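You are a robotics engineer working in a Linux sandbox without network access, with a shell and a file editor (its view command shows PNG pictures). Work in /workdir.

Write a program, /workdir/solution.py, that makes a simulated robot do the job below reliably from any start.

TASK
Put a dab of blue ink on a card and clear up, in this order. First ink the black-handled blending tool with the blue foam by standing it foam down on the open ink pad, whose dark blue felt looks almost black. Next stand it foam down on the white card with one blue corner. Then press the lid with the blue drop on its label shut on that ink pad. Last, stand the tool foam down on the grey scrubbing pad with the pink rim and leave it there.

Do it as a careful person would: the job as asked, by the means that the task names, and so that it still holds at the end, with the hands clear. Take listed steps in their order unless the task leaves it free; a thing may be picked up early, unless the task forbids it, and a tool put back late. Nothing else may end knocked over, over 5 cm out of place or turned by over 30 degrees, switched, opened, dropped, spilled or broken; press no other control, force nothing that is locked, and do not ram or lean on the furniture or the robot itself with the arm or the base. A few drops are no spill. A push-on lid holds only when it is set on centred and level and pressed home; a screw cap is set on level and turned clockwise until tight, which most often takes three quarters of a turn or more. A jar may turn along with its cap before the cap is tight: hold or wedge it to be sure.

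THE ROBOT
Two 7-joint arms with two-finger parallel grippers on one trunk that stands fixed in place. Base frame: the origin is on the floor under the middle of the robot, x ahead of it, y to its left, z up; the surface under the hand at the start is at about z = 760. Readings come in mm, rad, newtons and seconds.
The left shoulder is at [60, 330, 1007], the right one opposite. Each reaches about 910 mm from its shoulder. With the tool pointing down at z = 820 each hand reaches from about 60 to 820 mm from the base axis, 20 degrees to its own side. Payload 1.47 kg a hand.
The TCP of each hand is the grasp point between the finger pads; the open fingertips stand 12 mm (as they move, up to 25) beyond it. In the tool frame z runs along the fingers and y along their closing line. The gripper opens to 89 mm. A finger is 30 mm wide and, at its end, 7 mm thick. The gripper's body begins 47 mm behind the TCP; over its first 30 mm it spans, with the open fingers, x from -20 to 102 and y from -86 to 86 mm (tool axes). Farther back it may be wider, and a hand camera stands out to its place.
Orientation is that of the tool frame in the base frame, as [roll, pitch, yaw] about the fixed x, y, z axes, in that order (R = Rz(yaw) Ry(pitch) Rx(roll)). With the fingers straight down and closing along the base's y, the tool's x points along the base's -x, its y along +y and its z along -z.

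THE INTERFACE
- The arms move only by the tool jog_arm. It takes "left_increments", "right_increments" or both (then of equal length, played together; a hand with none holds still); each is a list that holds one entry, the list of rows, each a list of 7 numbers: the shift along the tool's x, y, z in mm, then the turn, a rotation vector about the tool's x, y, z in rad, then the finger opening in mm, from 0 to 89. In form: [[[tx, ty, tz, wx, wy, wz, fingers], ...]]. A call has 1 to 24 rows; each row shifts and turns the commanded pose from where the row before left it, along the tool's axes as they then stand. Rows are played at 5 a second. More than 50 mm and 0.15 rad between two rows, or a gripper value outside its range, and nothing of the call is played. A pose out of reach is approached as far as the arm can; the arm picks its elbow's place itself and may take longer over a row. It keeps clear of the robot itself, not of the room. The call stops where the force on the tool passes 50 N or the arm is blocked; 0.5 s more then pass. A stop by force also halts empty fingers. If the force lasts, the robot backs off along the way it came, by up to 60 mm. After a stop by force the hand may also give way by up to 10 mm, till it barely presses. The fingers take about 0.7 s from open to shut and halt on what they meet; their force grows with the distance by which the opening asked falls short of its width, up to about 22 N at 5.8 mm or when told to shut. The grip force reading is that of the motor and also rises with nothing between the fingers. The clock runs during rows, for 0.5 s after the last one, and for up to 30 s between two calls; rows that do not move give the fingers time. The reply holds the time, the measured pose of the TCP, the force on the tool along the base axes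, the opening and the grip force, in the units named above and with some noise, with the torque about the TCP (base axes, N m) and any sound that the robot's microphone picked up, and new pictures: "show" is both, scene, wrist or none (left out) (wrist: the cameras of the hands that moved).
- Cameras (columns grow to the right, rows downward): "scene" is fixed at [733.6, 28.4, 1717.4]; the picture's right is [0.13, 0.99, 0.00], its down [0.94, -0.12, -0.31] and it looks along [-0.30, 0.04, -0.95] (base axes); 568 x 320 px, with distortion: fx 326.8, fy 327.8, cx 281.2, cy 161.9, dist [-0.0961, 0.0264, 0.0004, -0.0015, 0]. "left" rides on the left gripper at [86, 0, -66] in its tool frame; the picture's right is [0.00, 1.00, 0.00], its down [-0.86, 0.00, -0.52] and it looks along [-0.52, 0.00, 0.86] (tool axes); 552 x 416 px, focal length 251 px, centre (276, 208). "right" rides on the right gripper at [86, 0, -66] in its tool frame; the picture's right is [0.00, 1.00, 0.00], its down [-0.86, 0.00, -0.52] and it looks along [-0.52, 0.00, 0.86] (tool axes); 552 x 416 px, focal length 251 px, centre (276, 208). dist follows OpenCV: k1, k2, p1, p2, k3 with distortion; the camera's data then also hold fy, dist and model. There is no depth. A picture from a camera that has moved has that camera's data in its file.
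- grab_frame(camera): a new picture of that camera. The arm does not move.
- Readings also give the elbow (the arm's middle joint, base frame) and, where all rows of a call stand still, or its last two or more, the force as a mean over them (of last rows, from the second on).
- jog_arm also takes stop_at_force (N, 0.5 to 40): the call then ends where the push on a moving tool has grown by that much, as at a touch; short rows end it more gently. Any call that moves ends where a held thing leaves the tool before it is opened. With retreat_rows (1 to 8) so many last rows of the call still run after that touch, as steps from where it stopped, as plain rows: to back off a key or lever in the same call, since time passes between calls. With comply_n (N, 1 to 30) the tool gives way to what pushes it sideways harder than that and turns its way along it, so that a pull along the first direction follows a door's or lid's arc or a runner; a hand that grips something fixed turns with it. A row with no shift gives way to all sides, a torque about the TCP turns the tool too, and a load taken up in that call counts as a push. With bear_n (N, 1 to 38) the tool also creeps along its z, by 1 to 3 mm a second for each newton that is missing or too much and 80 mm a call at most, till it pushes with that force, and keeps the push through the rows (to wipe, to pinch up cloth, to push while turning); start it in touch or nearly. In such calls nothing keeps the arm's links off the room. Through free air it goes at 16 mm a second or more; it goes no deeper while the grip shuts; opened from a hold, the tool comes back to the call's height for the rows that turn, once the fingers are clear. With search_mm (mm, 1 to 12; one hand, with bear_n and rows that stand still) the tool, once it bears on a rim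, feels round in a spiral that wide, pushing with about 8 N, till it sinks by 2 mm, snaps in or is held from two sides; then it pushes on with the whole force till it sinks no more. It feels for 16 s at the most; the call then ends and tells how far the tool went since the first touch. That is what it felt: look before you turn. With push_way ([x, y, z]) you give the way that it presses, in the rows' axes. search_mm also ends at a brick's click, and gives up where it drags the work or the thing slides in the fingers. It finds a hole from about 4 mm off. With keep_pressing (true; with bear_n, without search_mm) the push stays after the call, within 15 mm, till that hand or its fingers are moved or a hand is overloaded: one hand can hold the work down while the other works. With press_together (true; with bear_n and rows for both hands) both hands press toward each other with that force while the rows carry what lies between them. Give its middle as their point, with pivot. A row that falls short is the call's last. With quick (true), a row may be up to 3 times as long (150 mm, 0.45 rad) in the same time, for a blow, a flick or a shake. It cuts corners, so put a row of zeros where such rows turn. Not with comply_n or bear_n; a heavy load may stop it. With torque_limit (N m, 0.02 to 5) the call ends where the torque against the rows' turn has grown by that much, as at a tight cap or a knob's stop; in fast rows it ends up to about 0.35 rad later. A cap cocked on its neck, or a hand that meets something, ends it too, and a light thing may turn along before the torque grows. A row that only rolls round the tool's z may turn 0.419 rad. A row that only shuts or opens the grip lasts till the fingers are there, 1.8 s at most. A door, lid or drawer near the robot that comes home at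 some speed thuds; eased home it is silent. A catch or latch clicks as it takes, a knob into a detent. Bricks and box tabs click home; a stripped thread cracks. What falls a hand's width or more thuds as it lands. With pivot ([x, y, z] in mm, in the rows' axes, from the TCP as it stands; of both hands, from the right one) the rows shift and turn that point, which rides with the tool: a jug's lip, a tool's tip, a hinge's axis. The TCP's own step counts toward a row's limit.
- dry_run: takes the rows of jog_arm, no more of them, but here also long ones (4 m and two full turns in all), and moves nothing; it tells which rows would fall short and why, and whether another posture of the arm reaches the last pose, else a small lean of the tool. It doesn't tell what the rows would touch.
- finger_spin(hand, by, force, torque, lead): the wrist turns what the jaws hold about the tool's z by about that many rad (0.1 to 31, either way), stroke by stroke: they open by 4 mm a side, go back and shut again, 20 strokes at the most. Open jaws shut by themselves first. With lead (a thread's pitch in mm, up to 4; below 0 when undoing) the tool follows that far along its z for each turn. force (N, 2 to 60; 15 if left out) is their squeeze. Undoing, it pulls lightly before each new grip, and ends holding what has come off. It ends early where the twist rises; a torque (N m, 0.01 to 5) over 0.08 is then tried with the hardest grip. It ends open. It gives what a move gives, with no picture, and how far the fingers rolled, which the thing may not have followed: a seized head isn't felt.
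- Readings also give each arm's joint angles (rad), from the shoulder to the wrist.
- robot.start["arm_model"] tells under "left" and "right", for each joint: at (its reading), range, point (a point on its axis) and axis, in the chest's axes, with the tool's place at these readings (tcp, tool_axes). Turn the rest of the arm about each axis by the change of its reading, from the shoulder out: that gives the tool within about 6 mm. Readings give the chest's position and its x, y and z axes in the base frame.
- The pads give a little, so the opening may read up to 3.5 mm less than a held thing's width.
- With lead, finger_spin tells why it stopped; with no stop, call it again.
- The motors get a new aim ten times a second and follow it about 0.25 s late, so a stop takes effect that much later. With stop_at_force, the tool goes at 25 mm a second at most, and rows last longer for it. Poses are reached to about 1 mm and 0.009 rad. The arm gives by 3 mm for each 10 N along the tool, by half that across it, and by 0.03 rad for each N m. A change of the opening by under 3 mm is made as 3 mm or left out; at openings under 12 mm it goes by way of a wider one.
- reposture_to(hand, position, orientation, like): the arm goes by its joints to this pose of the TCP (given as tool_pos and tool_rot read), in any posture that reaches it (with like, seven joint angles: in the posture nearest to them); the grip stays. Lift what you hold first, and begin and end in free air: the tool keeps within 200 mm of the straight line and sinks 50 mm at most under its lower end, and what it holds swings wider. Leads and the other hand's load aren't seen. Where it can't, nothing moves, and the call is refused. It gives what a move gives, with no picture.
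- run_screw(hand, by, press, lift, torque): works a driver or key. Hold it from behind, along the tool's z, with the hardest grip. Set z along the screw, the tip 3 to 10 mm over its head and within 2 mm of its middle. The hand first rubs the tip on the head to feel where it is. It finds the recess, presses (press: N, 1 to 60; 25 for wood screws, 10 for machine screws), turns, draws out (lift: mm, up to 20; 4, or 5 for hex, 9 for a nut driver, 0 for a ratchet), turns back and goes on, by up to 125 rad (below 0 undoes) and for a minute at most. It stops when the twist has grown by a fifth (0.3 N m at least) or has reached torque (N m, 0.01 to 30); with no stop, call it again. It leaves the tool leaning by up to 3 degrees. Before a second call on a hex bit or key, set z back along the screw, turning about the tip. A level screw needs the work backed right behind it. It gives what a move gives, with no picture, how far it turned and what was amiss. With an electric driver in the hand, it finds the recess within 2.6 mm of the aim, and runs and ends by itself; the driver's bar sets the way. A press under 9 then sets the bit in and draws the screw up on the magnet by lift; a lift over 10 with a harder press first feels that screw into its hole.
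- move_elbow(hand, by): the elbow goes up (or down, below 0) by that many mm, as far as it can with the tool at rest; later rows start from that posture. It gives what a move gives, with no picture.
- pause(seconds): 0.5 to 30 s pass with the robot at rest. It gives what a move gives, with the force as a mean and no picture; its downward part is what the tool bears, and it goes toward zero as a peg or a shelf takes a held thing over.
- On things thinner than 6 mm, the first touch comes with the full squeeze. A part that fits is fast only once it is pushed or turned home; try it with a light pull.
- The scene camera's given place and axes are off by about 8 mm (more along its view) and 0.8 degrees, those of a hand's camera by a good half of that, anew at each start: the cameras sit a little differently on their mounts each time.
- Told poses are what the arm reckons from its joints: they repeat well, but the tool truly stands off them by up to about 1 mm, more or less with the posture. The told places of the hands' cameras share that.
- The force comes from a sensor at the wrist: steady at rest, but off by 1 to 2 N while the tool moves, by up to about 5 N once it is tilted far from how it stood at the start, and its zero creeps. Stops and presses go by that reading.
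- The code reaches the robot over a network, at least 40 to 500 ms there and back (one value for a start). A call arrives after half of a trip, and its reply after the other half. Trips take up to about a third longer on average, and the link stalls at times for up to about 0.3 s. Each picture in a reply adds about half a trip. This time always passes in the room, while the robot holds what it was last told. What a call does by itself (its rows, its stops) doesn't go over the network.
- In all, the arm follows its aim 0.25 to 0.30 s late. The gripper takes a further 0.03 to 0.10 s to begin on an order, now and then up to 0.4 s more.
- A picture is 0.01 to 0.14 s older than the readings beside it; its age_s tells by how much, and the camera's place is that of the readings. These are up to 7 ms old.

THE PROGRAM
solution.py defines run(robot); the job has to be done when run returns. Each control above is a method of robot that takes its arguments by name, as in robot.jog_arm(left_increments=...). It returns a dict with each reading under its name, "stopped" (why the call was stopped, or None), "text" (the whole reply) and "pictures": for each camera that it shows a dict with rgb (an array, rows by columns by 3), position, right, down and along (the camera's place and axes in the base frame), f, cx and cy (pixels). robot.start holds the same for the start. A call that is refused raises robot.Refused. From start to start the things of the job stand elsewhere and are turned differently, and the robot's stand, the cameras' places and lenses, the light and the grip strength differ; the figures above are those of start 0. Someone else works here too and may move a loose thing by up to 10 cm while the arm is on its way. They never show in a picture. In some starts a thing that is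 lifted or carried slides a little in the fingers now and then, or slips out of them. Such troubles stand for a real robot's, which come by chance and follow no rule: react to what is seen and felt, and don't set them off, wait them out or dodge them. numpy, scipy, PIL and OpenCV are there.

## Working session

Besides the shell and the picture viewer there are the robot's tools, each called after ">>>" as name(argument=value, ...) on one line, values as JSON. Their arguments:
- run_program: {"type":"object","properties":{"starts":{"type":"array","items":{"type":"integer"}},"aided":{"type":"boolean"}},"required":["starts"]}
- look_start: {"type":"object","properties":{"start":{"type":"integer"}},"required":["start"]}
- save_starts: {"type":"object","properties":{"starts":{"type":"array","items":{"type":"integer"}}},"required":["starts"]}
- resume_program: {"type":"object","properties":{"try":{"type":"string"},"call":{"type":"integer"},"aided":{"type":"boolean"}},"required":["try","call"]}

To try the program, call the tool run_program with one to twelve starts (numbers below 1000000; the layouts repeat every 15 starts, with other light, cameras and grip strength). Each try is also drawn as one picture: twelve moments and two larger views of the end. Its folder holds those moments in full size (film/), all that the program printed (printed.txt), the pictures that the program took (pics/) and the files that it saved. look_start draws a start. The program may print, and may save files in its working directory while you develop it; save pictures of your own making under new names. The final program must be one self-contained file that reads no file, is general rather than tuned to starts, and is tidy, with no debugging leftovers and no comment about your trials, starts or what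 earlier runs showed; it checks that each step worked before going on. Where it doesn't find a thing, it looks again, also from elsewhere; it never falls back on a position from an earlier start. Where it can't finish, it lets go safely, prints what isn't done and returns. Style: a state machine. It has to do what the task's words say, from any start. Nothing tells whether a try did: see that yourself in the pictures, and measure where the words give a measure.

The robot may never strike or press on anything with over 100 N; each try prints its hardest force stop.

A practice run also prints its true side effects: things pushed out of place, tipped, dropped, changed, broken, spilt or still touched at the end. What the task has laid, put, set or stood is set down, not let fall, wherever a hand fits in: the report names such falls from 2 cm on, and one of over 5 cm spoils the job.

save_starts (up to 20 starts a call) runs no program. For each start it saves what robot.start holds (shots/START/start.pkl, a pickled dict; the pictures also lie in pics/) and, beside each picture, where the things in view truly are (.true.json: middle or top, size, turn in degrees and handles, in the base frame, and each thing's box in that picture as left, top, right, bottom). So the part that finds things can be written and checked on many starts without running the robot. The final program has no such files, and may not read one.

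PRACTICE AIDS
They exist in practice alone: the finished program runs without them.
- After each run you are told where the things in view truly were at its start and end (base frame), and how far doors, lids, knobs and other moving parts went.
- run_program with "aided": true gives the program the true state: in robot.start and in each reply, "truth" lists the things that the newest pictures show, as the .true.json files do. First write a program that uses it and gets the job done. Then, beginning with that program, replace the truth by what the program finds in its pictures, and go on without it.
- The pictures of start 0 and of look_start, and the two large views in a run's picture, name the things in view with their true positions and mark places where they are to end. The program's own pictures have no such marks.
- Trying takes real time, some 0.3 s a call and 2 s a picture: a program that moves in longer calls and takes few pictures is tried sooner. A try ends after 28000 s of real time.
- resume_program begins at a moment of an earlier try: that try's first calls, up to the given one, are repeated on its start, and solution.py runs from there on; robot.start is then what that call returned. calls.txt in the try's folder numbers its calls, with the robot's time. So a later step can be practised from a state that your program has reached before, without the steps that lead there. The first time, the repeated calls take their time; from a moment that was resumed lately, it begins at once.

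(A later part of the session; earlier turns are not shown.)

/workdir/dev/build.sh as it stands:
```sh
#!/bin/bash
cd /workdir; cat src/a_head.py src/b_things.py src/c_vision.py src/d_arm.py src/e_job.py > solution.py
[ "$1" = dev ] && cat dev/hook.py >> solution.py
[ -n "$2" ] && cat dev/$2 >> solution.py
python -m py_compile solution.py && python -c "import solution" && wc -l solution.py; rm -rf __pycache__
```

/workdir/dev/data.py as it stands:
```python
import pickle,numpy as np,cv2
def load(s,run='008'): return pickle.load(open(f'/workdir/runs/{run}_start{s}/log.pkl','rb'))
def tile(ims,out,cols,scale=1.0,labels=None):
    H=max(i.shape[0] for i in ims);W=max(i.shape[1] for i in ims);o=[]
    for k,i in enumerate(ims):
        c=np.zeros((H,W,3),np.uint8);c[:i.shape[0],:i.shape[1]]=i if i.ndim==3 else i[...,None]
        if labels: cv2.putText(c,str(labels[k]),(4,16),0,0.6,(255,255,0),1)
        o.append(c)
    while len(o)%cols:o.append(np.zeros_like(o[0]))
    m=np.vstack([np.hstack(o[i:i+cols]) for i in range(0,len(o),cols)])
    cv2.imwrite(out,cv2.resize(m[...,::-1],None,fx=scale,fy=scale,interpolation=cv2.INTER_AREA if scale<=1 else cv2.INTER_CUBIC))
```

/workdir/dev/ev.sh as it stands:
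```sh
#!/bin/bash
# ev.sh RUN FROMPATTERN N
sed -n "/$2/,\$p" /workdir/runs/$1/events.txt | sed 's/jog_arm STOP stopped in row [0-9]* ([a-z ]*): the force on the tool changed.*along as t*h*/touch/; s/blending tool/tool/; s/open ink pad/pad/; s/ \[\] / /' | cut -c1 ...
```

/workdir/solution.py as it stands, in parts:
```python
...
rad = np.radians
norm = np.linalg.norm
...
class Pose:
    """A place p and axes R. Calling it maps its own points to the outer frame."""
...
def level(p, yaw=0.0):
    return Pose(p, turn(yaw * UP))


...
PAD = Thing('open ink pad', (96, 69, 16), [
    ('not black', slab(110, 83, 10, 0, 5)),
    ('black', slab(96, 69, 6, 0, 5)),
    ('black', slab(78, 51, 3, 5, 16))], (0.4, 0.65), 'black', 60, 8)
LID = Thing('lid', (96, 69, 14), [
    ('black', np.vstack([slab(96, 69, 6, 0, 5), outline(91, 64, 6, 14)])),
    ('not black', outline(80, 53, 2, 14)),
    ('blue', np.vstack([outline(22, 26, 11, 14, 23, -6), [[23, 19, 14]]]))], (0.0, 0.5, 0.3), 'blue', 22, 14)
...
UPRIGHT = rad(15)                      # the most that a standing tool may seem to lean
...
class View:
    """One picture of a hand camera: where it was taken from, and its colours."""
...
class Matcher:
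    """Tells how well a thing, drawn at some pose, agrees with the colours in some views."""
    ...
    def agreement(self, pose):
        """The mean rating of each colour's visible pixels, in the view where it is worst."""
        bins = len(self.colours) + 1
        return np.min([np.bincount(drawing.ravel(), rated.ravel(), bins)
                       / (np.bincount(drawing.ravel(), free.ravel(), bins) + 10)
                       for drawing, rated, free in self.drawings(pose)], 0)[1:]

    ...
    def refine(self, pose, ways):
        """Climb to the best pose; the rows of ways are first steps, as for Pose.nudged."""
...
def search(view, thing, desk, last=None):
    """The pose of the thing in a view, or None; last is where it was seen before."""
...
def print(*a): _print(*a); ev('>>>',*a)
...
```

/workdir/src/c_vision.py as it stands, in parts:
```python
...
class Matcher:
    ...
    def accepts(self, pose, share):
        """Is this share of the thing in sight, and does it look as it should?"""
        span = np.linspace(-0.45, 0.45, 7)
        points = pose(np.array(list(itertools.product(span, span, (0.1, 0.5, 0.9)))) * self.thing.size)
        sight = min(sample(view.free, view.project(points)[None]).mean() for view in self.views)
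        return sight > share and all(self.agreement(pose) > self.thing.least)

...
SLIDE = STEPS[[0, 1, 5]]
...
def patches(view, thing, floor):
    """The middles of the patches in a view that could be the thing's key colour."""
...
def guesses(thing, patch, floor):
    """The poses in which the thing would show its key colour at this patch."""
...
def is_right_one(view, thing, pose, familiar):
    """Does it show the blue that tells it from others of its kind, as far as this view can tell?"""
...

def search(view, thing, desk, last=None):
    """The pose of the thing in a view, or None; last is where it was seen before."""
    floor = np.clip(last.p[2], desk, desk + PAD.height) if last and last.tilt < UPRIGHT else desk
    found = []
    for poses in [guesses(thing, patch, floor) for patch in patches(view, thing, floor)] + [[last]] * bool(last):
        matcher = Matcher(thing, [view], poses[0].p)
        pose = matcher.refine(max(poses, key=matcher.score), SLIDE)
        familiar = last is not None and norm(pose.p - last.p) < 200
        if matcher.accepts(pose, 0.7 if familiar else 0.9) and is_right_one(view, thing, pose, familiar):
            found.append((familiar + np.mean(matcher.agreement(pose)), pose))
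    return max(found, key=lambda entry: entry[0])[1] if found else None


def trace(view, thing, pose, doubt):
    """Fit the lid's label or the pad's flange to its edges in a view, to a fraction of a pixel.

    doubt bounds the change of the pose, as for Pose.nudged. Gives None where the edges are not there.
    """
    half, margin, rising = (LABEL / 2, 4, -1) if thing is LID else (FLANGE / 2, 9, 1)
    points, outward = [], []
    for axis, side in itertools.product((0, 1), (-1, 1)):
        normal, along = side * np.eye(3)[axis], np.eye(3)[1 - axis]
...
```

>>> run_program(starts=[1,8,14], aided=true)

```text
start 1: the program ran to its end; ended at 313 s after 177 calls; force stops 0; side effects: none; picture: runs/043_start1/film.png
truly, at the start (base frame, mm): blending tool for blue ink middle [653.0, -56.0, 773.0], turned -84.0 degrees; blue ink pad middle [645.0, 158.0, 768.0], turned -59.0 degrees; white card with a blue corner middle [639.0, 27.0, 761.0], its own corners [[570.0, 81.0, 760.0], [569.0, -27.0, 760.0], [709.0, -28.0, 760.0], [709.0, 80.0, 760.0]], 100% lying open; stamp scrubbing pad middle [630.0, -244.0, 767.0], turned 73.0 degrees; blue foam pad middle [692.0, -51.0, 779.0], turned -84.0 degrees; ink roller middle [617.0, -420.0, 767.0], turned -90.0 degrees; blue ink pad lid middle [734.0, 201.0, 767.0], turned -64.0 degrees; rubber roller middle [685.0, -420.0, 776.0], turned to 1.8 degrees (shut 0.0, open 360.0)
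truly, at the end (base frame, mm): blending tool for blue ink middle [630.0, -244.0, 816.0], turned -170.0 degrees; white card with a blue corner middle [639.0, 27.0, 761.0], its own corners [[570.0, 81.0, 760.0], [569.0, -27.0, 760.0], [709.0, -28.0, 760.0], [709.0, 80.0, 760.0]], 100% lying open; stamp scrubbing pad middle [630.0, -244.0, 767.0], turned 73.0 degrees; cream card middle [620.0, 515.0, 761.0], its own corners [[552.0, 571.0, 760.0], [548.0, 463.0, 760.0], [688.0, 459.0, 760.0], [692.0, 567.0, 760.0]], 100% lying open; craft heat tool middle [646.0, -535.0, 785.0], turned -90.0 degrees; stamping platform lid middle [628.0, 730.0, 773.0], turned to -0.5 degrees (shut 0.0, open 171.0); stamping platform middle [631.0, 730.0, 769.0], turned -90.0 degrees; ink roller middle [617.0, -420.0, 767.0], turned -90.0 degrees; rubber roller middle [685.0, -420.0, 776.0], turned to 1.8 degrees (shut 0.0, open 360.0)
truly, parts that move: rubber roller turns from 0 (shut) to 360 (open) degrees: 1.8 at the start, 1.8 to 1.8 on the way, 1.8 at the end; heat tool switch turns from -12 (shut) to 12 (open) degrees: -12 at the start, -12 to -12 on the way, -12 at the end; stamping platform lid turns from 0 (shut) to 171 (open) degrees: -0.5 at the start, -0.5 to -0.5 on the way, -0.5 at the end; embosser lever turns from 0 (shut) to 33 (open) degrees: -0 at the start, -0 to -0 on the way, -0 at the end; embosser die slides from 0 (shut) to 8 (open) mm: -0 at the start, -0 to -0 on the way, -0 at the end
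Done: stand the tool on the ink pad
Done: stand the tool on the card
STALE pad under lid
The lid snapped home.
Done: press the lid shut on the ink pad
Done: leave the tool on the scrubbing pad
All done.
calls 177 pics 49 time 313.2 cpu 20

start 8: the program ran to its end; ended at 325 s after 182 calls; force stops 0; side effects: none; picture: runs/043_start8/film.png
truly, at the start (base frame, mm): blending tool for blue ink middle [753.0, -106.0, 773.0], turned -84.0 degrees; blue ink pad middle [698.0, 98.0, 768.0], turned 51.0 degrees; white card with a blue corner middle [739.0, -24.0, 761.0], its own corners [[670.0, 31.0, 760.0], [669.0, -77.0, 760.0], [809.0, -78.0, 760.0], [809.0, 30.0, 760.0]], 100% lying open; stamp scrubbing pad middle [517.0, -241.0, 767.0], turned 21.0 degrees; ink roller middle [717.0, -470.0, 767.0], turned -90.0 degrees; blue foam pad middle [792.0, -101.0, 779.0], turned -84.0 degrees; rubber roller middle [784.0, -470.0, 776.0], turned to 1.8 degrees (shut 0.0, open 360.0)
truly, at the end (base frame, mm): blending tool for blue ink middle [513.0, -244.0, 816.0], turned -179.0 degrees; white card with a blue corner middle [739.0, -24.0, 761.0], its own corners [[669.0, 31.0, 760.0], [669.0, -77.0, 760.0], [809.0, -78.0, 760.0], [809.0, 30.0, 760.0]], 100% lying open; stamp scrubbing pad middle [517.0, -241.0, 767.0], turned 21.0 degrees; embosser lever middle [717.0, -790.0, 875.0], turned to -0.0 degrees (shut 0.0, open 33.0); ink roller middle [717.0, -470.0, 767.0], turned -90.0 degrees; stamping platform lid middle [728.0, 680.0, 773.0], turned to -0.5 degrees (shut 0.0, open 171.0); stamping platform middle [731.0, 680.0, 769.0], turned -90.0 degrees; craft heat tool middle [746.0, -585.0, 785.0], turned -90.0 degrees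; cream card middle [720.0, 465.0, 761.0], its own corners [[652.0, 521.0, 760.0], [648.0, 413.0, 760.0], [788.0, 408.0, 760.0], [792.0, 516.0, 760.0]], 100% lying open; blue foam pad middle [513.0, -244.0, 777.0], turned -179.0 degrees; heat tool switch middle [805.0, -586.0, 815.0], turned to -12.0 degrees (shut -12.0, open 12.0)
truly, parts that move: rubber roller turns from 0 (shut) to 360 (open) degrees: 1.8 at the start, 1.8 to 1.8 on the way, 1.8 at the end; embosser lever turns from 0 (shut) to 33 (open) degrees: -0 at the start, -0 to -0 on the way, -0 at the end; heat tool switch turns from -12 (shut) to 12 (open) degrees: -12 at the start, -12 to -12 on the way, -12 at the end; stamping platform lid turns from 0 (shut) to 171 (open) degrees: -0.5 at the start, -0.5 to -0.5 on the way, -0.5 at the end
Done: stand the tool on the ink pad
Done: stand the tool on the card
STALE pad under lid
The lid snapped home.
Done: press the lid shut on the ink pad
Done: leave the tool on the scrubbing pad
All done.
calls 182 pics 49 time 325.3 cpu 20

start 14: the program ran to its end; ended at 418 s after 241 calls; force stops 0; side effects: none; picture: runs/043_start14/film.png
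truly, at the start (base frame, mm): blending tool for blue ink middle [703.0, -106.0, 773.0], turned -84.0 degrees; blue ink pad middle [662.0, 122.0, 768.0], turned 53.0 degrees; white card with a blue corner middle [689.0, -24.0, 761.0], its own corners [[620.0, 31.0, 760.0], [619.0, -77.0, 760.0], [759.0, -78.0, 760.0], [759.0, 30.0, 760.0]], 100% lying open; stamp scrubbing pad middle [525.0, -260.0, 767.0], turned 169.0 degrees; blue ink pad lid middle [784.0, 151.0, 767.0], turned -64.0 degrees; cream card middle [670.0, 465.0, 761.0], its own corners [[602.0, 521.0, 760.0], [598.0, 413.0, 760.0], [738.0, 408.0, 760.0], [742.0, 516.0, 760.0]], 100% lying open; white gift tag blank middle [835.0, 330.0, 761.0], its own corners [[796.0, 361.0, 760.0], [790.0, 307.0, 760.0], [875.0, 299.0, 760.0], [880.0, 352.0, 760.0]], 100% lying open; ink roller middle [667.0, -470.0, 767.0], turned -90.0 degrees; blue foam pad middle [742.0, -101.0, 779.0], turned -84.0 degrees; red ink pad lid middle [900.0, 205.0, 772.0], turned -79.0 degrees; red ink pad middle [900.0, 205.0, 768.0], turned -79.0 degrees; kraft gift tag blank middle [832.0, 420.0, 761.0], its own corners [[787.0, 443.0, 760.0], [792.0, 389.0, 760.0], [877.0, 397.0, 760.0], [872.0, 450.0, 760.0]], 100% lying open; rubber roller middle [734.0, -470.0, 776.0], turned to 1.8 degrees (shut 0.0, open 360.0); yellow ink pad lid middle [904.0, 82.0, 772.0], turned -97.0 degrees; yellow ink pad middle [904.0, 82.0, 768.0], turned -97.0 degrees
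truly, at the end (base frame, mm): blending tool for blue ink middle [523.0, -264.0, 816.0], turned -169.0 degrees; white card with a blue corner middle [689.0, -23.0, 761.0], its own corners [[619.0, 31.0, 760.0], [619.0, -77.0, 760.0], [758.0, -77.0, 760.0], [759.0, 31.0, 760.0]], 100% lying open; stamp scrubbing pad middle [525.0, -260.0, 767.0], turned 169.0 degrees; embosser lever middle [667.0, -790.0, 875.0], turned to -0.0 degrees (shut 0.0, open 33.0); ink roller middle [667.0, -470.0, 767.0], turned -90.0 degrees; stamping platform lid middle [678.0, 680.0, 773.0], turned to -0.5 degrees (shut 0.0, open 171.0); stamping platform middle [681.0, 680.0, 769.0], turned -90.0 degrees; craft heat tool middle [696.0, -585.0, 785.0], turned -90.0 degrees; cream card middle [670.0, 465.0, 761.0], its own corners [[602.0, 521.0, 760.0], [598.0, 413.0, 760.0], [738.0, 408.0, 760.0], [742.0, 516.0, 760.0]], 100% lying open; heat tool switch middle [755.0, -586.0, 815.0], turned to -12.0 degrees (shut -12.0, open 12.0); blue foam pad middle [523.0, -264.0, 777.0], turned -169.0 degrees; seal embosser middle [687.0, -790.0, 803.0], turned -90.0 degrees; rubber roller middle [734.0, -470.0, 776.0], turned to 1.8 degrees (shut 0.0, open 360.0); embosser die middle [710.0, -790.0, 783.0], slid to -0.0 (shut 0.0, open 8.0)
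truly, parts that move: rubber roller turns from 0 (shut) to 360 (open) degrees: 1.8 at the start, 1.8 to 1.8 on the way, 1.8 at the end; embosser lever turns from 0 (shut) to 33 (open) degrees: -0 at the start, -0 to -0 on the way, -0 at the end; heat tool switch turns from -12 (shut) to 12 (open) degrees: -12 at the start, -12 to -12 on the way, -12 at the end; embosser die slides from 0 (shut) to 8 (open) mm: -0 at the start, -0 to -0 on the way, -0 at the end; stamping platform lid turns from 0 (shut) to 171 (open) degrees: -0.5 at the start, -0.5 to -0.5 on the way, -0.5 at the end
Done: stand the tool on the ink pad
Done: stand the tool on the card
seat_lid: the lid sits badly in the fingers
STALE pad under lid
The lid snapped home.
Done: press the lid shut on the ink pad
Done: leave the tool on the scrubbing pad
All done.
calls 241 pics 66 time 417.8 cpu 21
```

```bash
cd /workdir && dev/ev.sh 043_start14 inspect_lid 70; for s in 1 8; do echo == $s; dev/ev.sh 043_start$s STALE 14; done
```

```text
inspect_lid l call 83 t 167.8 pic 24
   traced lid [784.7, 149.7, 760.0] tilt 0.0 err [0.7, -1.3, 0.0] -0.2 truetilt 0
   is_seated False [661.7, 119.7, 760.0]
take_lid l call 89 t 175.6 pic 26
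   before grasp lid [784.9, 150.0, 760.0] tilt 0.0 err [0.9, -1.0, 0.0] -0.2 truetilt 0
   gripped left 68.9 yaw,lean [-64.2, 24.0] off [-0.4, -0.4, 0.6]
seat_lid l call 94 t 184.7 pic 27
>>> seat_lid: the lid sits badly in the fingers
recover l call 96 t 190.5 pic 27
   call 98 touch [540.9, 13.3, 796.5] F [-0.2, 0.3, 1.2] T [-10.0, 60.0, -10.0] open 66.0
   release at [536.4, 8.3, 772.4] tilt 0.1 yaw,lean [52.7, 24.0] F [-0.2, 0.3, 1.2] rel pad [-164.65, 31.75, 12.4]
inspect_lid l call 100 t 197.4 pic 27
   two views tool [693.8, -40.5, 760.3] tilt 0.6 err [0.8, -0.5, -0.7] 0.6 truetilt 0
   traced lid [534.7, 7.7, 760.0] tilt 0.0 err [-0.3, -1.3, 0.0] -0.2 truetilt 0
   is_seated False [661.3, 119.9, 760.0]
take_lid l call 144 t 261.4 pic 43
   before grasp lid [535.3, 9.3, 760.0] tilt 0.0 err [0.3, 0.3, 0.0] -0.2 truetilt 0
   gripped right 68.9 yaw,lean [52.8, 24.0] off [-0.2, 0.9, 0.7]
seat_lid r call 152 t 277.5 pic 44
   in hand lid [618.2, 64.7, 792.7] tilt 0.2 err [1.2, 0.7, -0.3] -0.4 truetilt 0
      slid [0.4, -1.1, 0.2] [0.1, 0.2, -0.1]
   follow pad [662.0, 121.1, 760.0] tilt 0.0 err [1.0, 0.1, 0.0] -0.1 truetilt 0
   traced pad [662.3, 121.4, 760.6] tilt 0.0 err [1.3, 0.4, 0.6] 0.1 truetilt 0
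   in hand lid [663.1, 118.7, 798.6] tilt 7.2 err [0.1, 1.7, 0.6] -0.2 truetilt 7
      slid [0.0, 0.0, -0.0] [0.0, 0.0, 0.0]
   release at [661.6, 126.9, 766.6] tilt 0.1 yaw,lean [52.9, 24.1] F [-0.3, -0.1, -0.3] rel pad [4.4, 3.86, 6.65]
>>> STALE pad under lid
inspect_lid r call 162 t 291.6 pic 46
   traced lid [661.1, 125.1, 767.2] tilt 0.7 err [0.1, -0.9, 1.2] 0.1 truetilt 0
   is_seated True [661.1, 125.1, 760.0]
press_lid l call 192 t 340.8 pic 57
   call 206 jog_arm STOP None heard: snap [662.1, 123.7, 803.2] F [-2.5, 1.7, 25.0] T [90.0, 270.0, -10.0] open 0.0
   pressed True snap True
>>> The lid snapped home.
inspect_lid l call 208 t 363.4 pic 58
   traced lid [661.9, 124.7, 765.9] tilt 0.7 err [-0.1, -1.3, 0.9] 0.2 truetilt 0
   is_seated True [661.9, 124.7, 760.0]
>>> Done: press the lid shut on the ink pad
inspect_tool l call 211 t 368.0 pic 59
   two views tool [693.9, -40.7, 760.9] tilt 0.4 err [0.9, -0.7, -0.1] 0.4 truetilt 0
take_tool l call 218 t 377.3 pic 62
   before grasp tool [693.4, -40.1, 760.9] tilt 0.4 err [0.4, -0.1, -0.1] 0.4 truetilt 0
   gripped left 17.2 yaw,lean [-45.0, 24.0] off [-0.1, 0.4, -0.2]
place_tool l call 223 t 386.8 pic 63
   in hand tool [526.0, -259.1, 792.1] tilt 2.0 err [1.0, 0.9, 0.1] 2.1 truetilt 0
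      slid [-1.2, -3.5, 0.2] [1.9, 0.7, 0.9]
   follow scrubbing pad [524.2, -260.7, 760.0] tilt 0.0 err [-0.8, -0.7, 0.0] 0.1 truetilt 0
   call 228 touch [524.3, -262.1, 845.2] F [0.0, -0.1, 1.1] T [20.0, -40.0, 30.0] open 17.2
   release at [524.6, -261.5, 773.9] tilt 0.1 yaw,lean [-44.4, 23.8] F [0.0, -0.1, 1.1] rel pad 
inspect_tool l call 230 t 398.0 pic 64
   two views tool [523.4, -264.1, 774.8] tilt 0.2 err [0.4, -0.1, 0.8] 1.0 truetilt 0
   follow scrubbing pad [525.5, -260.1, 760.0] tilt 0.0 err [0.5, -0.1, 0.0] 1.0 truetilt 0
>>> Done: leave the tool on the scrubbing pad
finish r call 239 t 414.2 pic 66
>>> All done.
== 1
>>> STALE pad under lid
inspect_lid l call 104 t 200.9 pic 29
   traced lid [647.4, 162.6, 766.7] tilt 0.7 err [0.4, -0.4, 0.7] 0.1 truetilt 0
   is_seated True [647.4, 162.6, 760.0]
press_lid l call 133 t 245.3 pic 40
   call 144 jog_arm STOP None heard: snap [648.6, 161.9, 802.9] F [-2.2, 0.8, 16.9] T [80.0, 200.0, -10.0] open 0.0
   pressed True snap True
>>> The lid snapped home.
inspect_lid l call 146 t 264.4 pic 41
   traced lid [647.9, 162.5, 765.6] tilt 0.9 err [-0.1, 0.5, 0.6] 0.1 truetilt 0
   is_seated True [647.9, 162.5, 760.0]
>>> Done: press the lid shut on the ink pad
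inspect_tool l call 149 t 268.3 pic 42
   two views tool [642.1, 12.5, 761.3] tilt 0.4 err [0.1, 0.5, 0.3] 0.4 truetilt 0
== 8
>>> STALE pad under lid
inspect_lid l call 106 t 207.5 pic 29
   traced lid [692.9, 99.4, 767.4] tilt 0.8 err [-2.1, -0.6, 1.4] 0.3 truetilt 0
   is_seated True [692.9, 99.4, 760.0]
press_lid l call 133 t 249.6 pic 40
   call 145 jog_arm STOP None heard: snap [695.9, 99.1, 802.5] F [-2.9, 1.0, 15.7] T [80.0, 250.0, 10.0] open 0.0
   pressed True snap True
>>> The lid snapped home.
inspect_lid l call 147 t 269.3 pic 41
   traced lid [693.0, 99.8, 766.3] tilt 0.9 err [-2.0, -1.2, 1.3] 0.4 truetilt 0
   is_seated True [693.0, 99.8, 760.0]
>>> Done: press the lid shut on the ink pad
inspect_tool l call 150 t 273.1 pic 42
   two views tool [752.2, -35.8, 760.5] tilt 0.6 err [-0.8, -0.8, -0.5] 0.6 truetilt 0
```

```bash
cd /workdir && cat > dev/mont3.py <<'EOF'
import sys,pickle,cv2,numpy as np
L=pickle.load(open(f'/workdir/runs/{sys.argv[1]}/log.pkl','rb'))['log']
idx=[int(a) for a in sys.argv[2:]]
ims=[]
for i in idx:
    im=cv2.imdecode(L[i]['pic']['rgb'],1)[...,::-1].copy()
    im=cv2.resize(im,(368,277),interpolation=cv2.INTER_AREA); cv2.putText(im,f"{i} {L[i]['hand'][0]} c{L[i]['call']}",(5,20),0,0.6,(0,0,255),2); ims.append(im)
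while len(ims)%4: ims.append(0*ims[0])
cv2.imwrite('/workdir/dev/m0.png',np.vstack([np.hstack(ims[k:k+4]) for k in range(0,len(ims),4)]))
EOF
python dev/mont3.py 043_start14 $(seq 27 42)
```

```text
(no output)
```

View /workdir/dev/m0.png

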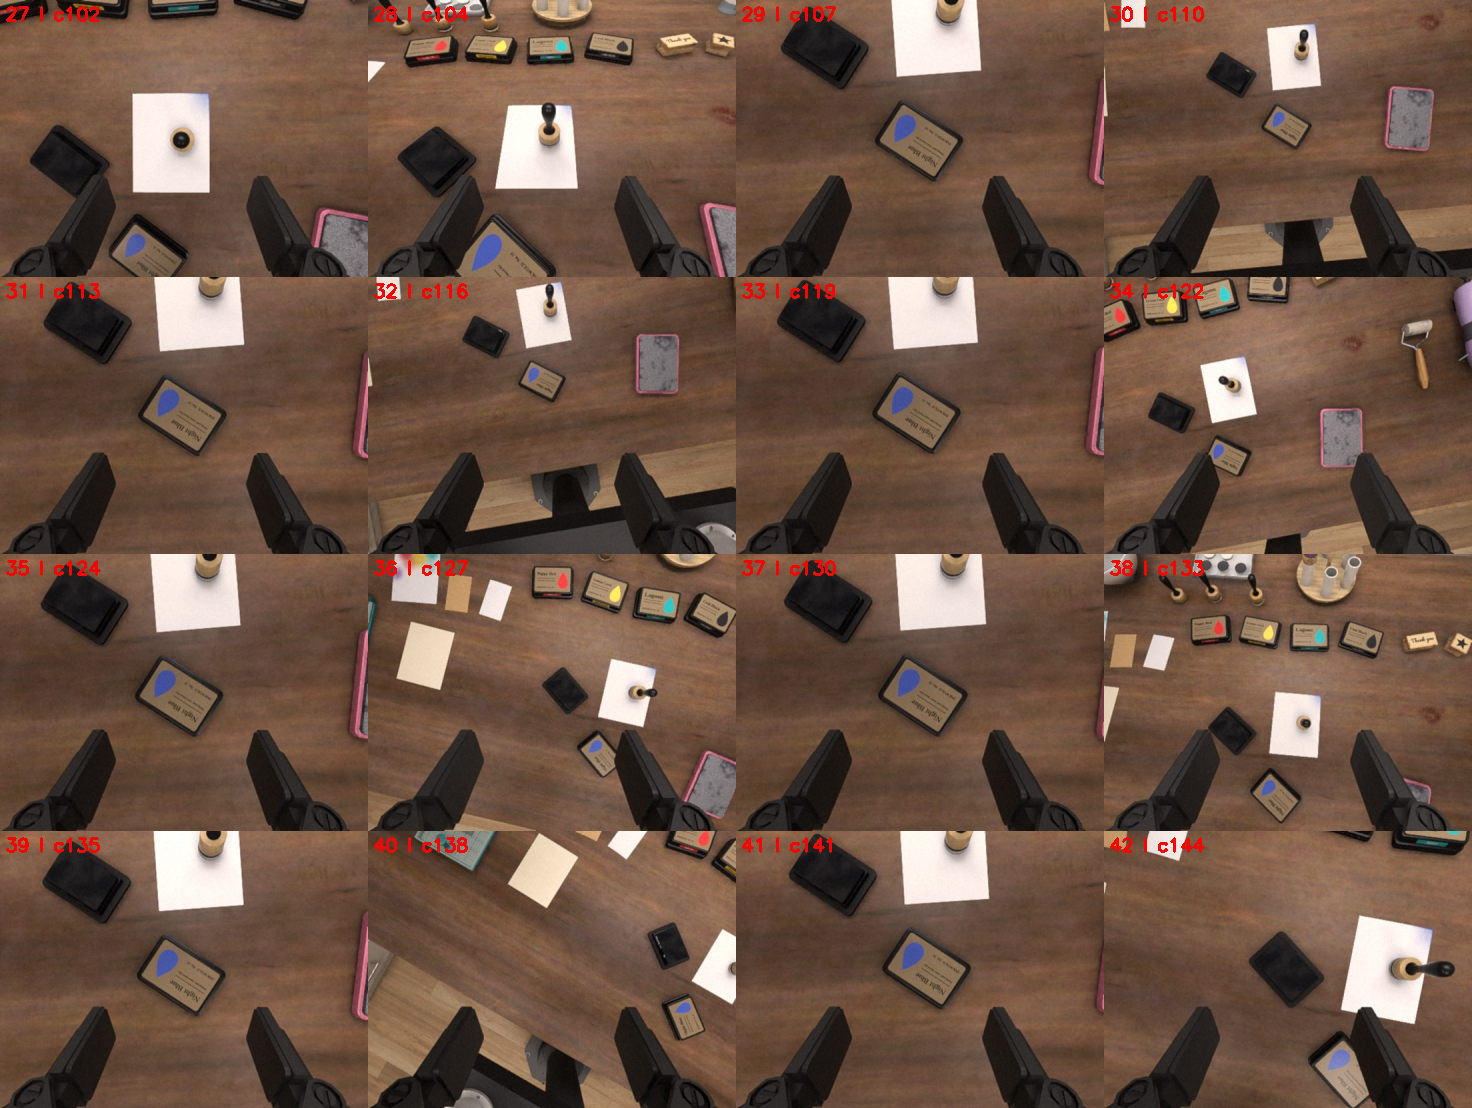

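```bash
cd /workdir && cp dev/solution_v4.py solution.py && cat dev/common.py | head -40; cat > dev/t_lid.py <<'EOF'
import sys,pickle,cv2,numpy as np
sys.path.insert(0,'/workdir')
import solution as S
D=pickle.load(open(f'/workdir/runs/043_start14/log.pkl','rb'))
def view(e):
    pic=dict(e['pic']); pic['rgb']=cv2.imdecode(pic['rgb'],1)
    return S.View(pic,S.Pose(*e['lens']),e['opening'],D['mount'][e['hand']],D['hue'][e['hand']])
ims=[]
for i in (24,29,30,31,33,35,37,39,41):
    e=D['log'][i]; v=view(e); last=S.Pose(*e['poses']['lid'])
    p=S.search(v,S.LID,760.,last)
    t=e['truth']['blue ink pad lid']; tp=S.level([*t['centre'][:2],760],S.rad(t['yaw']))
    m=S.Matcher(S.LID,[v],tp.p)
    q=max((m.refine(tp*S.level([0,0,0],y),S.SLIDE) for y in (0,np.pi)),key=m.score)
    l=m.refine(last,S.SLIDE)
    print(i,p and p.p.round(1),'last',last.p.round(1),'true fit',q.p.round(1),m.agreement(q).round(2),'from last',m.agreement(l).round(2))
    if i in (29,41): ims.append(np.hstack([v.rgb[...,::-1],np.dstack([127+127*v.colour['black']]*3)]))
cv2.imwrite('/workdir/dev/m0.png',np.vstack(ims))
EOF
python dev/t_lid.py
```

```text
import sys,pickle,time
from data import *
exec(''.join(open(f'/workdir/src/{n}.py').read() for n in ('a_head','b_things','c_vision')))
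NAMES={PAD:'blue ink pad',LID:'blue ink pad lid',CARD:'white card with a blue corner',SCRUBBER:'stamp scrubbing pad',TOOL:'blending tool for blue ink'}
def true_pose(T,th):
    t=T[NAMES[th]]
    if th is CARD:
        c=np.array(t['own_corners']); return level([*c.mean(0)[:2],760],bearing(c[3]-c[0]+c[2]-c[1]))
    if th is TOOL:
        f=np.array(T['blue foam pad']['centre']); a=np.array(t['centre'])-f; a/=norm(a)
        return Pose(f-3*a,turn(swing_to(a)))
    return level([*t['centre'][:2],t['centre'][2]-th.height/2],rad(t['yaw']))
def draw(im,v,th,pose,c=(0,255,0),k=1):
    for pts in th.body:
        h=cv2.convexHull(np.round(((v.project(pose(pts))+.5)*k-.5)*8).astype(np.int32)); cv2.polylines(im,[h],True,c,1,cv2.LINE_AA,3)
def classes(v):
    im=np.full(v.rgb.shape,110,np.float32)
    for n,c in dict(black=(0,0,0),pale=(255,255,255),tan=(230,200,0),blue=(0,0,255),pink=(255,0,200)).items():
        a=np.clip(v.colour[n]*.5+.5,0,1)[...,None]; im=im*(1-a)+a*np.array(c)
    im[v.free==0]=im[v.free==0]*.5+np.array([0,100,0]); return im.astype(np.uint8)
M=pickle.load(open('/workdir/dev/mounts2.pkl','rb'))
def views8(s):
    L=load(s); out=[]
    for l in L:
        o=L[1 if l['hand']=='right' else 9]; lens=Pose(o['p'],o['R']).inverse()*told_pose(o['pic'])
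        hue=View(o['pic'],lens,89,np.zeros(6),None).hue
        v=View(l['pic'],lens,l['opening'],M[s,l['hand']][:6],hue); v.T=l['truth']; v.desk=M[s,l['hand']][6]; v.name=l['name']; v.side=l['hand']; v.read=Pose(l['p'],l['R']); out.append(v)
    return out
def views0(run):
    out=[]; hues={}
    for n,h,r,g in pickle.load(open(f'/workdir/runs/{run}_start0/log.pkl','rb')):
        if h=='scene': continue
        hand=Pose(r[h+'_tool_pos'],Rotation.from_euler('xyz',r[h+'_tool_rot']).as_matrix()); pic=g['pictures'][h]
        v=View(pic,hand.inverse()*told_pose(pic),r[h+'_opening'],np.zeros(6),hues.get(h)); hues[h]=v.hue; v.T={t['name']:t for t in g.get('truth',[])}; v.name=n; v.side=h; v.desk=760; out.append(v)
    return out
def in_sight(view, thing, pose):
    span = np.linspace(-0.45, 0.45, 7)
    points = pose(np.array(list(itertools.product(span, span, (0.1, 0.5, 0.9)))) * thing.size)
    return float(sample(view.free, view.project(points)[None]).mean())
def error(th,pose,tp):
24 [784.5 150.  760. ] last [783.6 149.9 760. ] true fit [784.6 150.  760. ] [0.7  0.99 0.88] from last [0.68 0.99 0.89]
29 None last [536.4   8.3 772.4] true fit [534.8   7.7 760. ] [0.58 1.   0.92] from last [-0.02  0.78  0.76]
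30 [533.5   7.6 772.4] last [536.4   8.3 772.4] true fit [534.4   8.1 760. ] [0.33 0.99 0.79] from last [0.19 0.96 0.72]
31 None last [536.4   8.3 772.4] true fit [534.7   7.7 760. ] [0.6  1.   0.91] from last [-0.02  0.79  0.74]
33 None last [536.4   8.3 772.4] true fit [534.9   8.1 760. ] [0.6  1.   0.92] from last [-0.01  0.8   0.73]
35 None last [536.4   8.3 772.4] true fit [534.9   7.7 760. ] [0.59 1.   0.91] from last [-0.03  0.8   0.75]
37 None last [536.4   8.3 772.4] true fit [534.9   8.  760. ] [0.62 1.   0.93] from last [-0.02  0.78  0.75]
39 None last [536.4   8.3 772.4] true fit [534.8   8.1 760. ] [0.59 1.   0.89] from last [-0.02  0.8   0.75]
41 [533.7   6.5 772.4] last [536.4   8.3 772.4] true fit [534.8   7.7 760. ] [0.63 1.   0.92] from last [-0.01  0.79  0.76][ WARN:0@1.468] global loadsave.cpp:1063 imwrite_ Unsupported depth image for selected encoder is fallbacked to CV_8U.
```

```bash
cd /workdir && python - <<'EOF'
p='src/c_vision.py'
s=open(p).read()
old=s[s.index("def search(view, thing, desk, last=None):"):s.index("def trace(view, thing, pose, doubt):")]
new='''def search(view, thing, desk, last=None):
    """The pose of the thing in a view, or None; last is where it was seen before."""
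    likely = np.clip(last.p[2], desk, desk + PAD.height) if last and last.tilt < UPRIGHT else desk
    possible = (desk, desk + 10) if thing is LID and last else (desk,)
    for floor in [likely] + [z for z in possible if abs(z - likely) > 4]:
        found = []
        for poses in [guesses(thing, patch, floor) for patch in patches(view, thing, floor)] + [[last]] * bool(last):
            matcher = Matcher(thing, [view], poses[0].p)
            pose = matcher.refine(max(poses, key=matcher.score), SLIDE)
            familiar = last is not None and norm(pose.p - last.p) < 200
            if matcher.accepts(pose, 0.7 if familiar else 0.9) and is_right_one(view, thing, pose, familiar):
                found.append((familiar + np.mean(matcher.agreement(pose)), pose))
        if found:
            return max(found, key=lambda entry: entry[0])[1]
    return None


'''
s=s.replace(old,new)
open(p,'w').write(s)
EOF
dev/build.sh; cat > dev/t_floor.py <<'EOF'
import sys,pickle,cv2,glob,os,numpy as np
os.environ['OMP_NUM_THREADS']='1'
sys.path.insert(0,'/workdir'); sys.path.insert(0,'/workdir/dev')
import solution as S, solution_v4 as O
from multiprocessing import Pool
cv2.setNumThreads(1)
def one(d):
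    D=pickle.load(open(d+'/log.pkl','rb')); out=[]; n=0
    if not isinstance(D,dict) or 'log' not in D: return out,0
    for i,e in enumerate(D['log']):
        if 'poses' not in e or e['state'] not in('inspect_lid','inspect_tool') : continue
        pic=dict(e['pic']); pic['rgb']=cv2.imdecode(pic['rgb'],1)
        v=S.View(pic,S.Pose(*e['lens']),e['opening'],D['mount'][e['hand']],D['hue'][e['hand']])
        for a,b,name in ((S.LID,O.LID,'blue ink pad lid'),(S.TOOL,O.TOOL,'blue foam pad')):
            if a.name not in e['poses'] or name not in e['truth']: continue
            last=S.Pose(*e['poses'][a.name])
            if a is S.TOOL and last.p[2]<765: continue
            n+=1
            if O.search(v,b,D['desk'],last): continue
            p=S.search(v,a,D['desk'],last)
            if p: out.append(f"{os.path.basename(d)} {i} {a.name} last z {last.p[2]:.0f} got z {p.p[2]:.0f} err {(p.p-e['truth'][name]['centre'])[:2].round().tolist()} true z {e['truth'][name]['centre'][2]} tilt {e['truth'][name].get('tilt')}")
    return out,n
if __name__=='__main__':
    ds=[os.path.dirname(f) for f in sorted(glob.glob('/workdir/runs/0[234]*/log.pkl'))][-45:]
    R=Pool(4).map(one,ds); print(len(ds),sum(r[1] for r in R)); print('\n'.join(sum((r[0] for r in R),[])))
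EOF
time python dev/t_floor.py
```

```text
1413 solution.py
45 965
043_start14 29 lid last z 772 got z 760 err [-0.0, -1.0] true z 767.0 tilt 0
043_start14 31 lid last z 772 got z 760 err [-0.0, -1.0] true z 767.0 tilt 0
043_start14 33 lid last z 772 got z 760 err [-0.0, -1.0] true z 767.0 tilt 0
043_start14 35 lid last z 772 got z 760 err [-0.0, -1.0] true z 767.0 tilt 0
043_start14 37 lid last z 772 got z 760 err [-0.0, -1.0] true z 767.0 tilt 0
043_start14 39 lid last z 772 got z 760 err [-0.0, -1.0] true z 767.0 tilt 0
real	1m36.832s
user	2m57.443s
sys	0m1.110s
```

```bash
cd /workdir && dev/build.sh && cp solution.py dev/solution_v5.py && awk 'length>120' solution.py | wc -l; grep -n "hook\|pickle\|open(" solution.py; python -m pyflakes solution.py 2>&1 | head
```

```text
1413 solution.py
0
947:        def hooked(corner, outward, up, tilt):
954:            return self.cost(arm, hooked(corner, 0, 0, 1), OPEN, (TOOL,)) - clearance / 50
958:        arm.move(hooked(corner, 1.7, high, 1))
961:        arm.move(hooked(corner, 1.7, high, 1), hooked(corner, 1.7, 13, 1), within=0.6)
963:        low = hooked(corner, 1.7, 1.4, 1).p[2]
968:        arm.play([hooked(corner, *stage) for stage in stages], stop_at_force=2 * TOUCH)
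python3.13: No module named pyflakes
```

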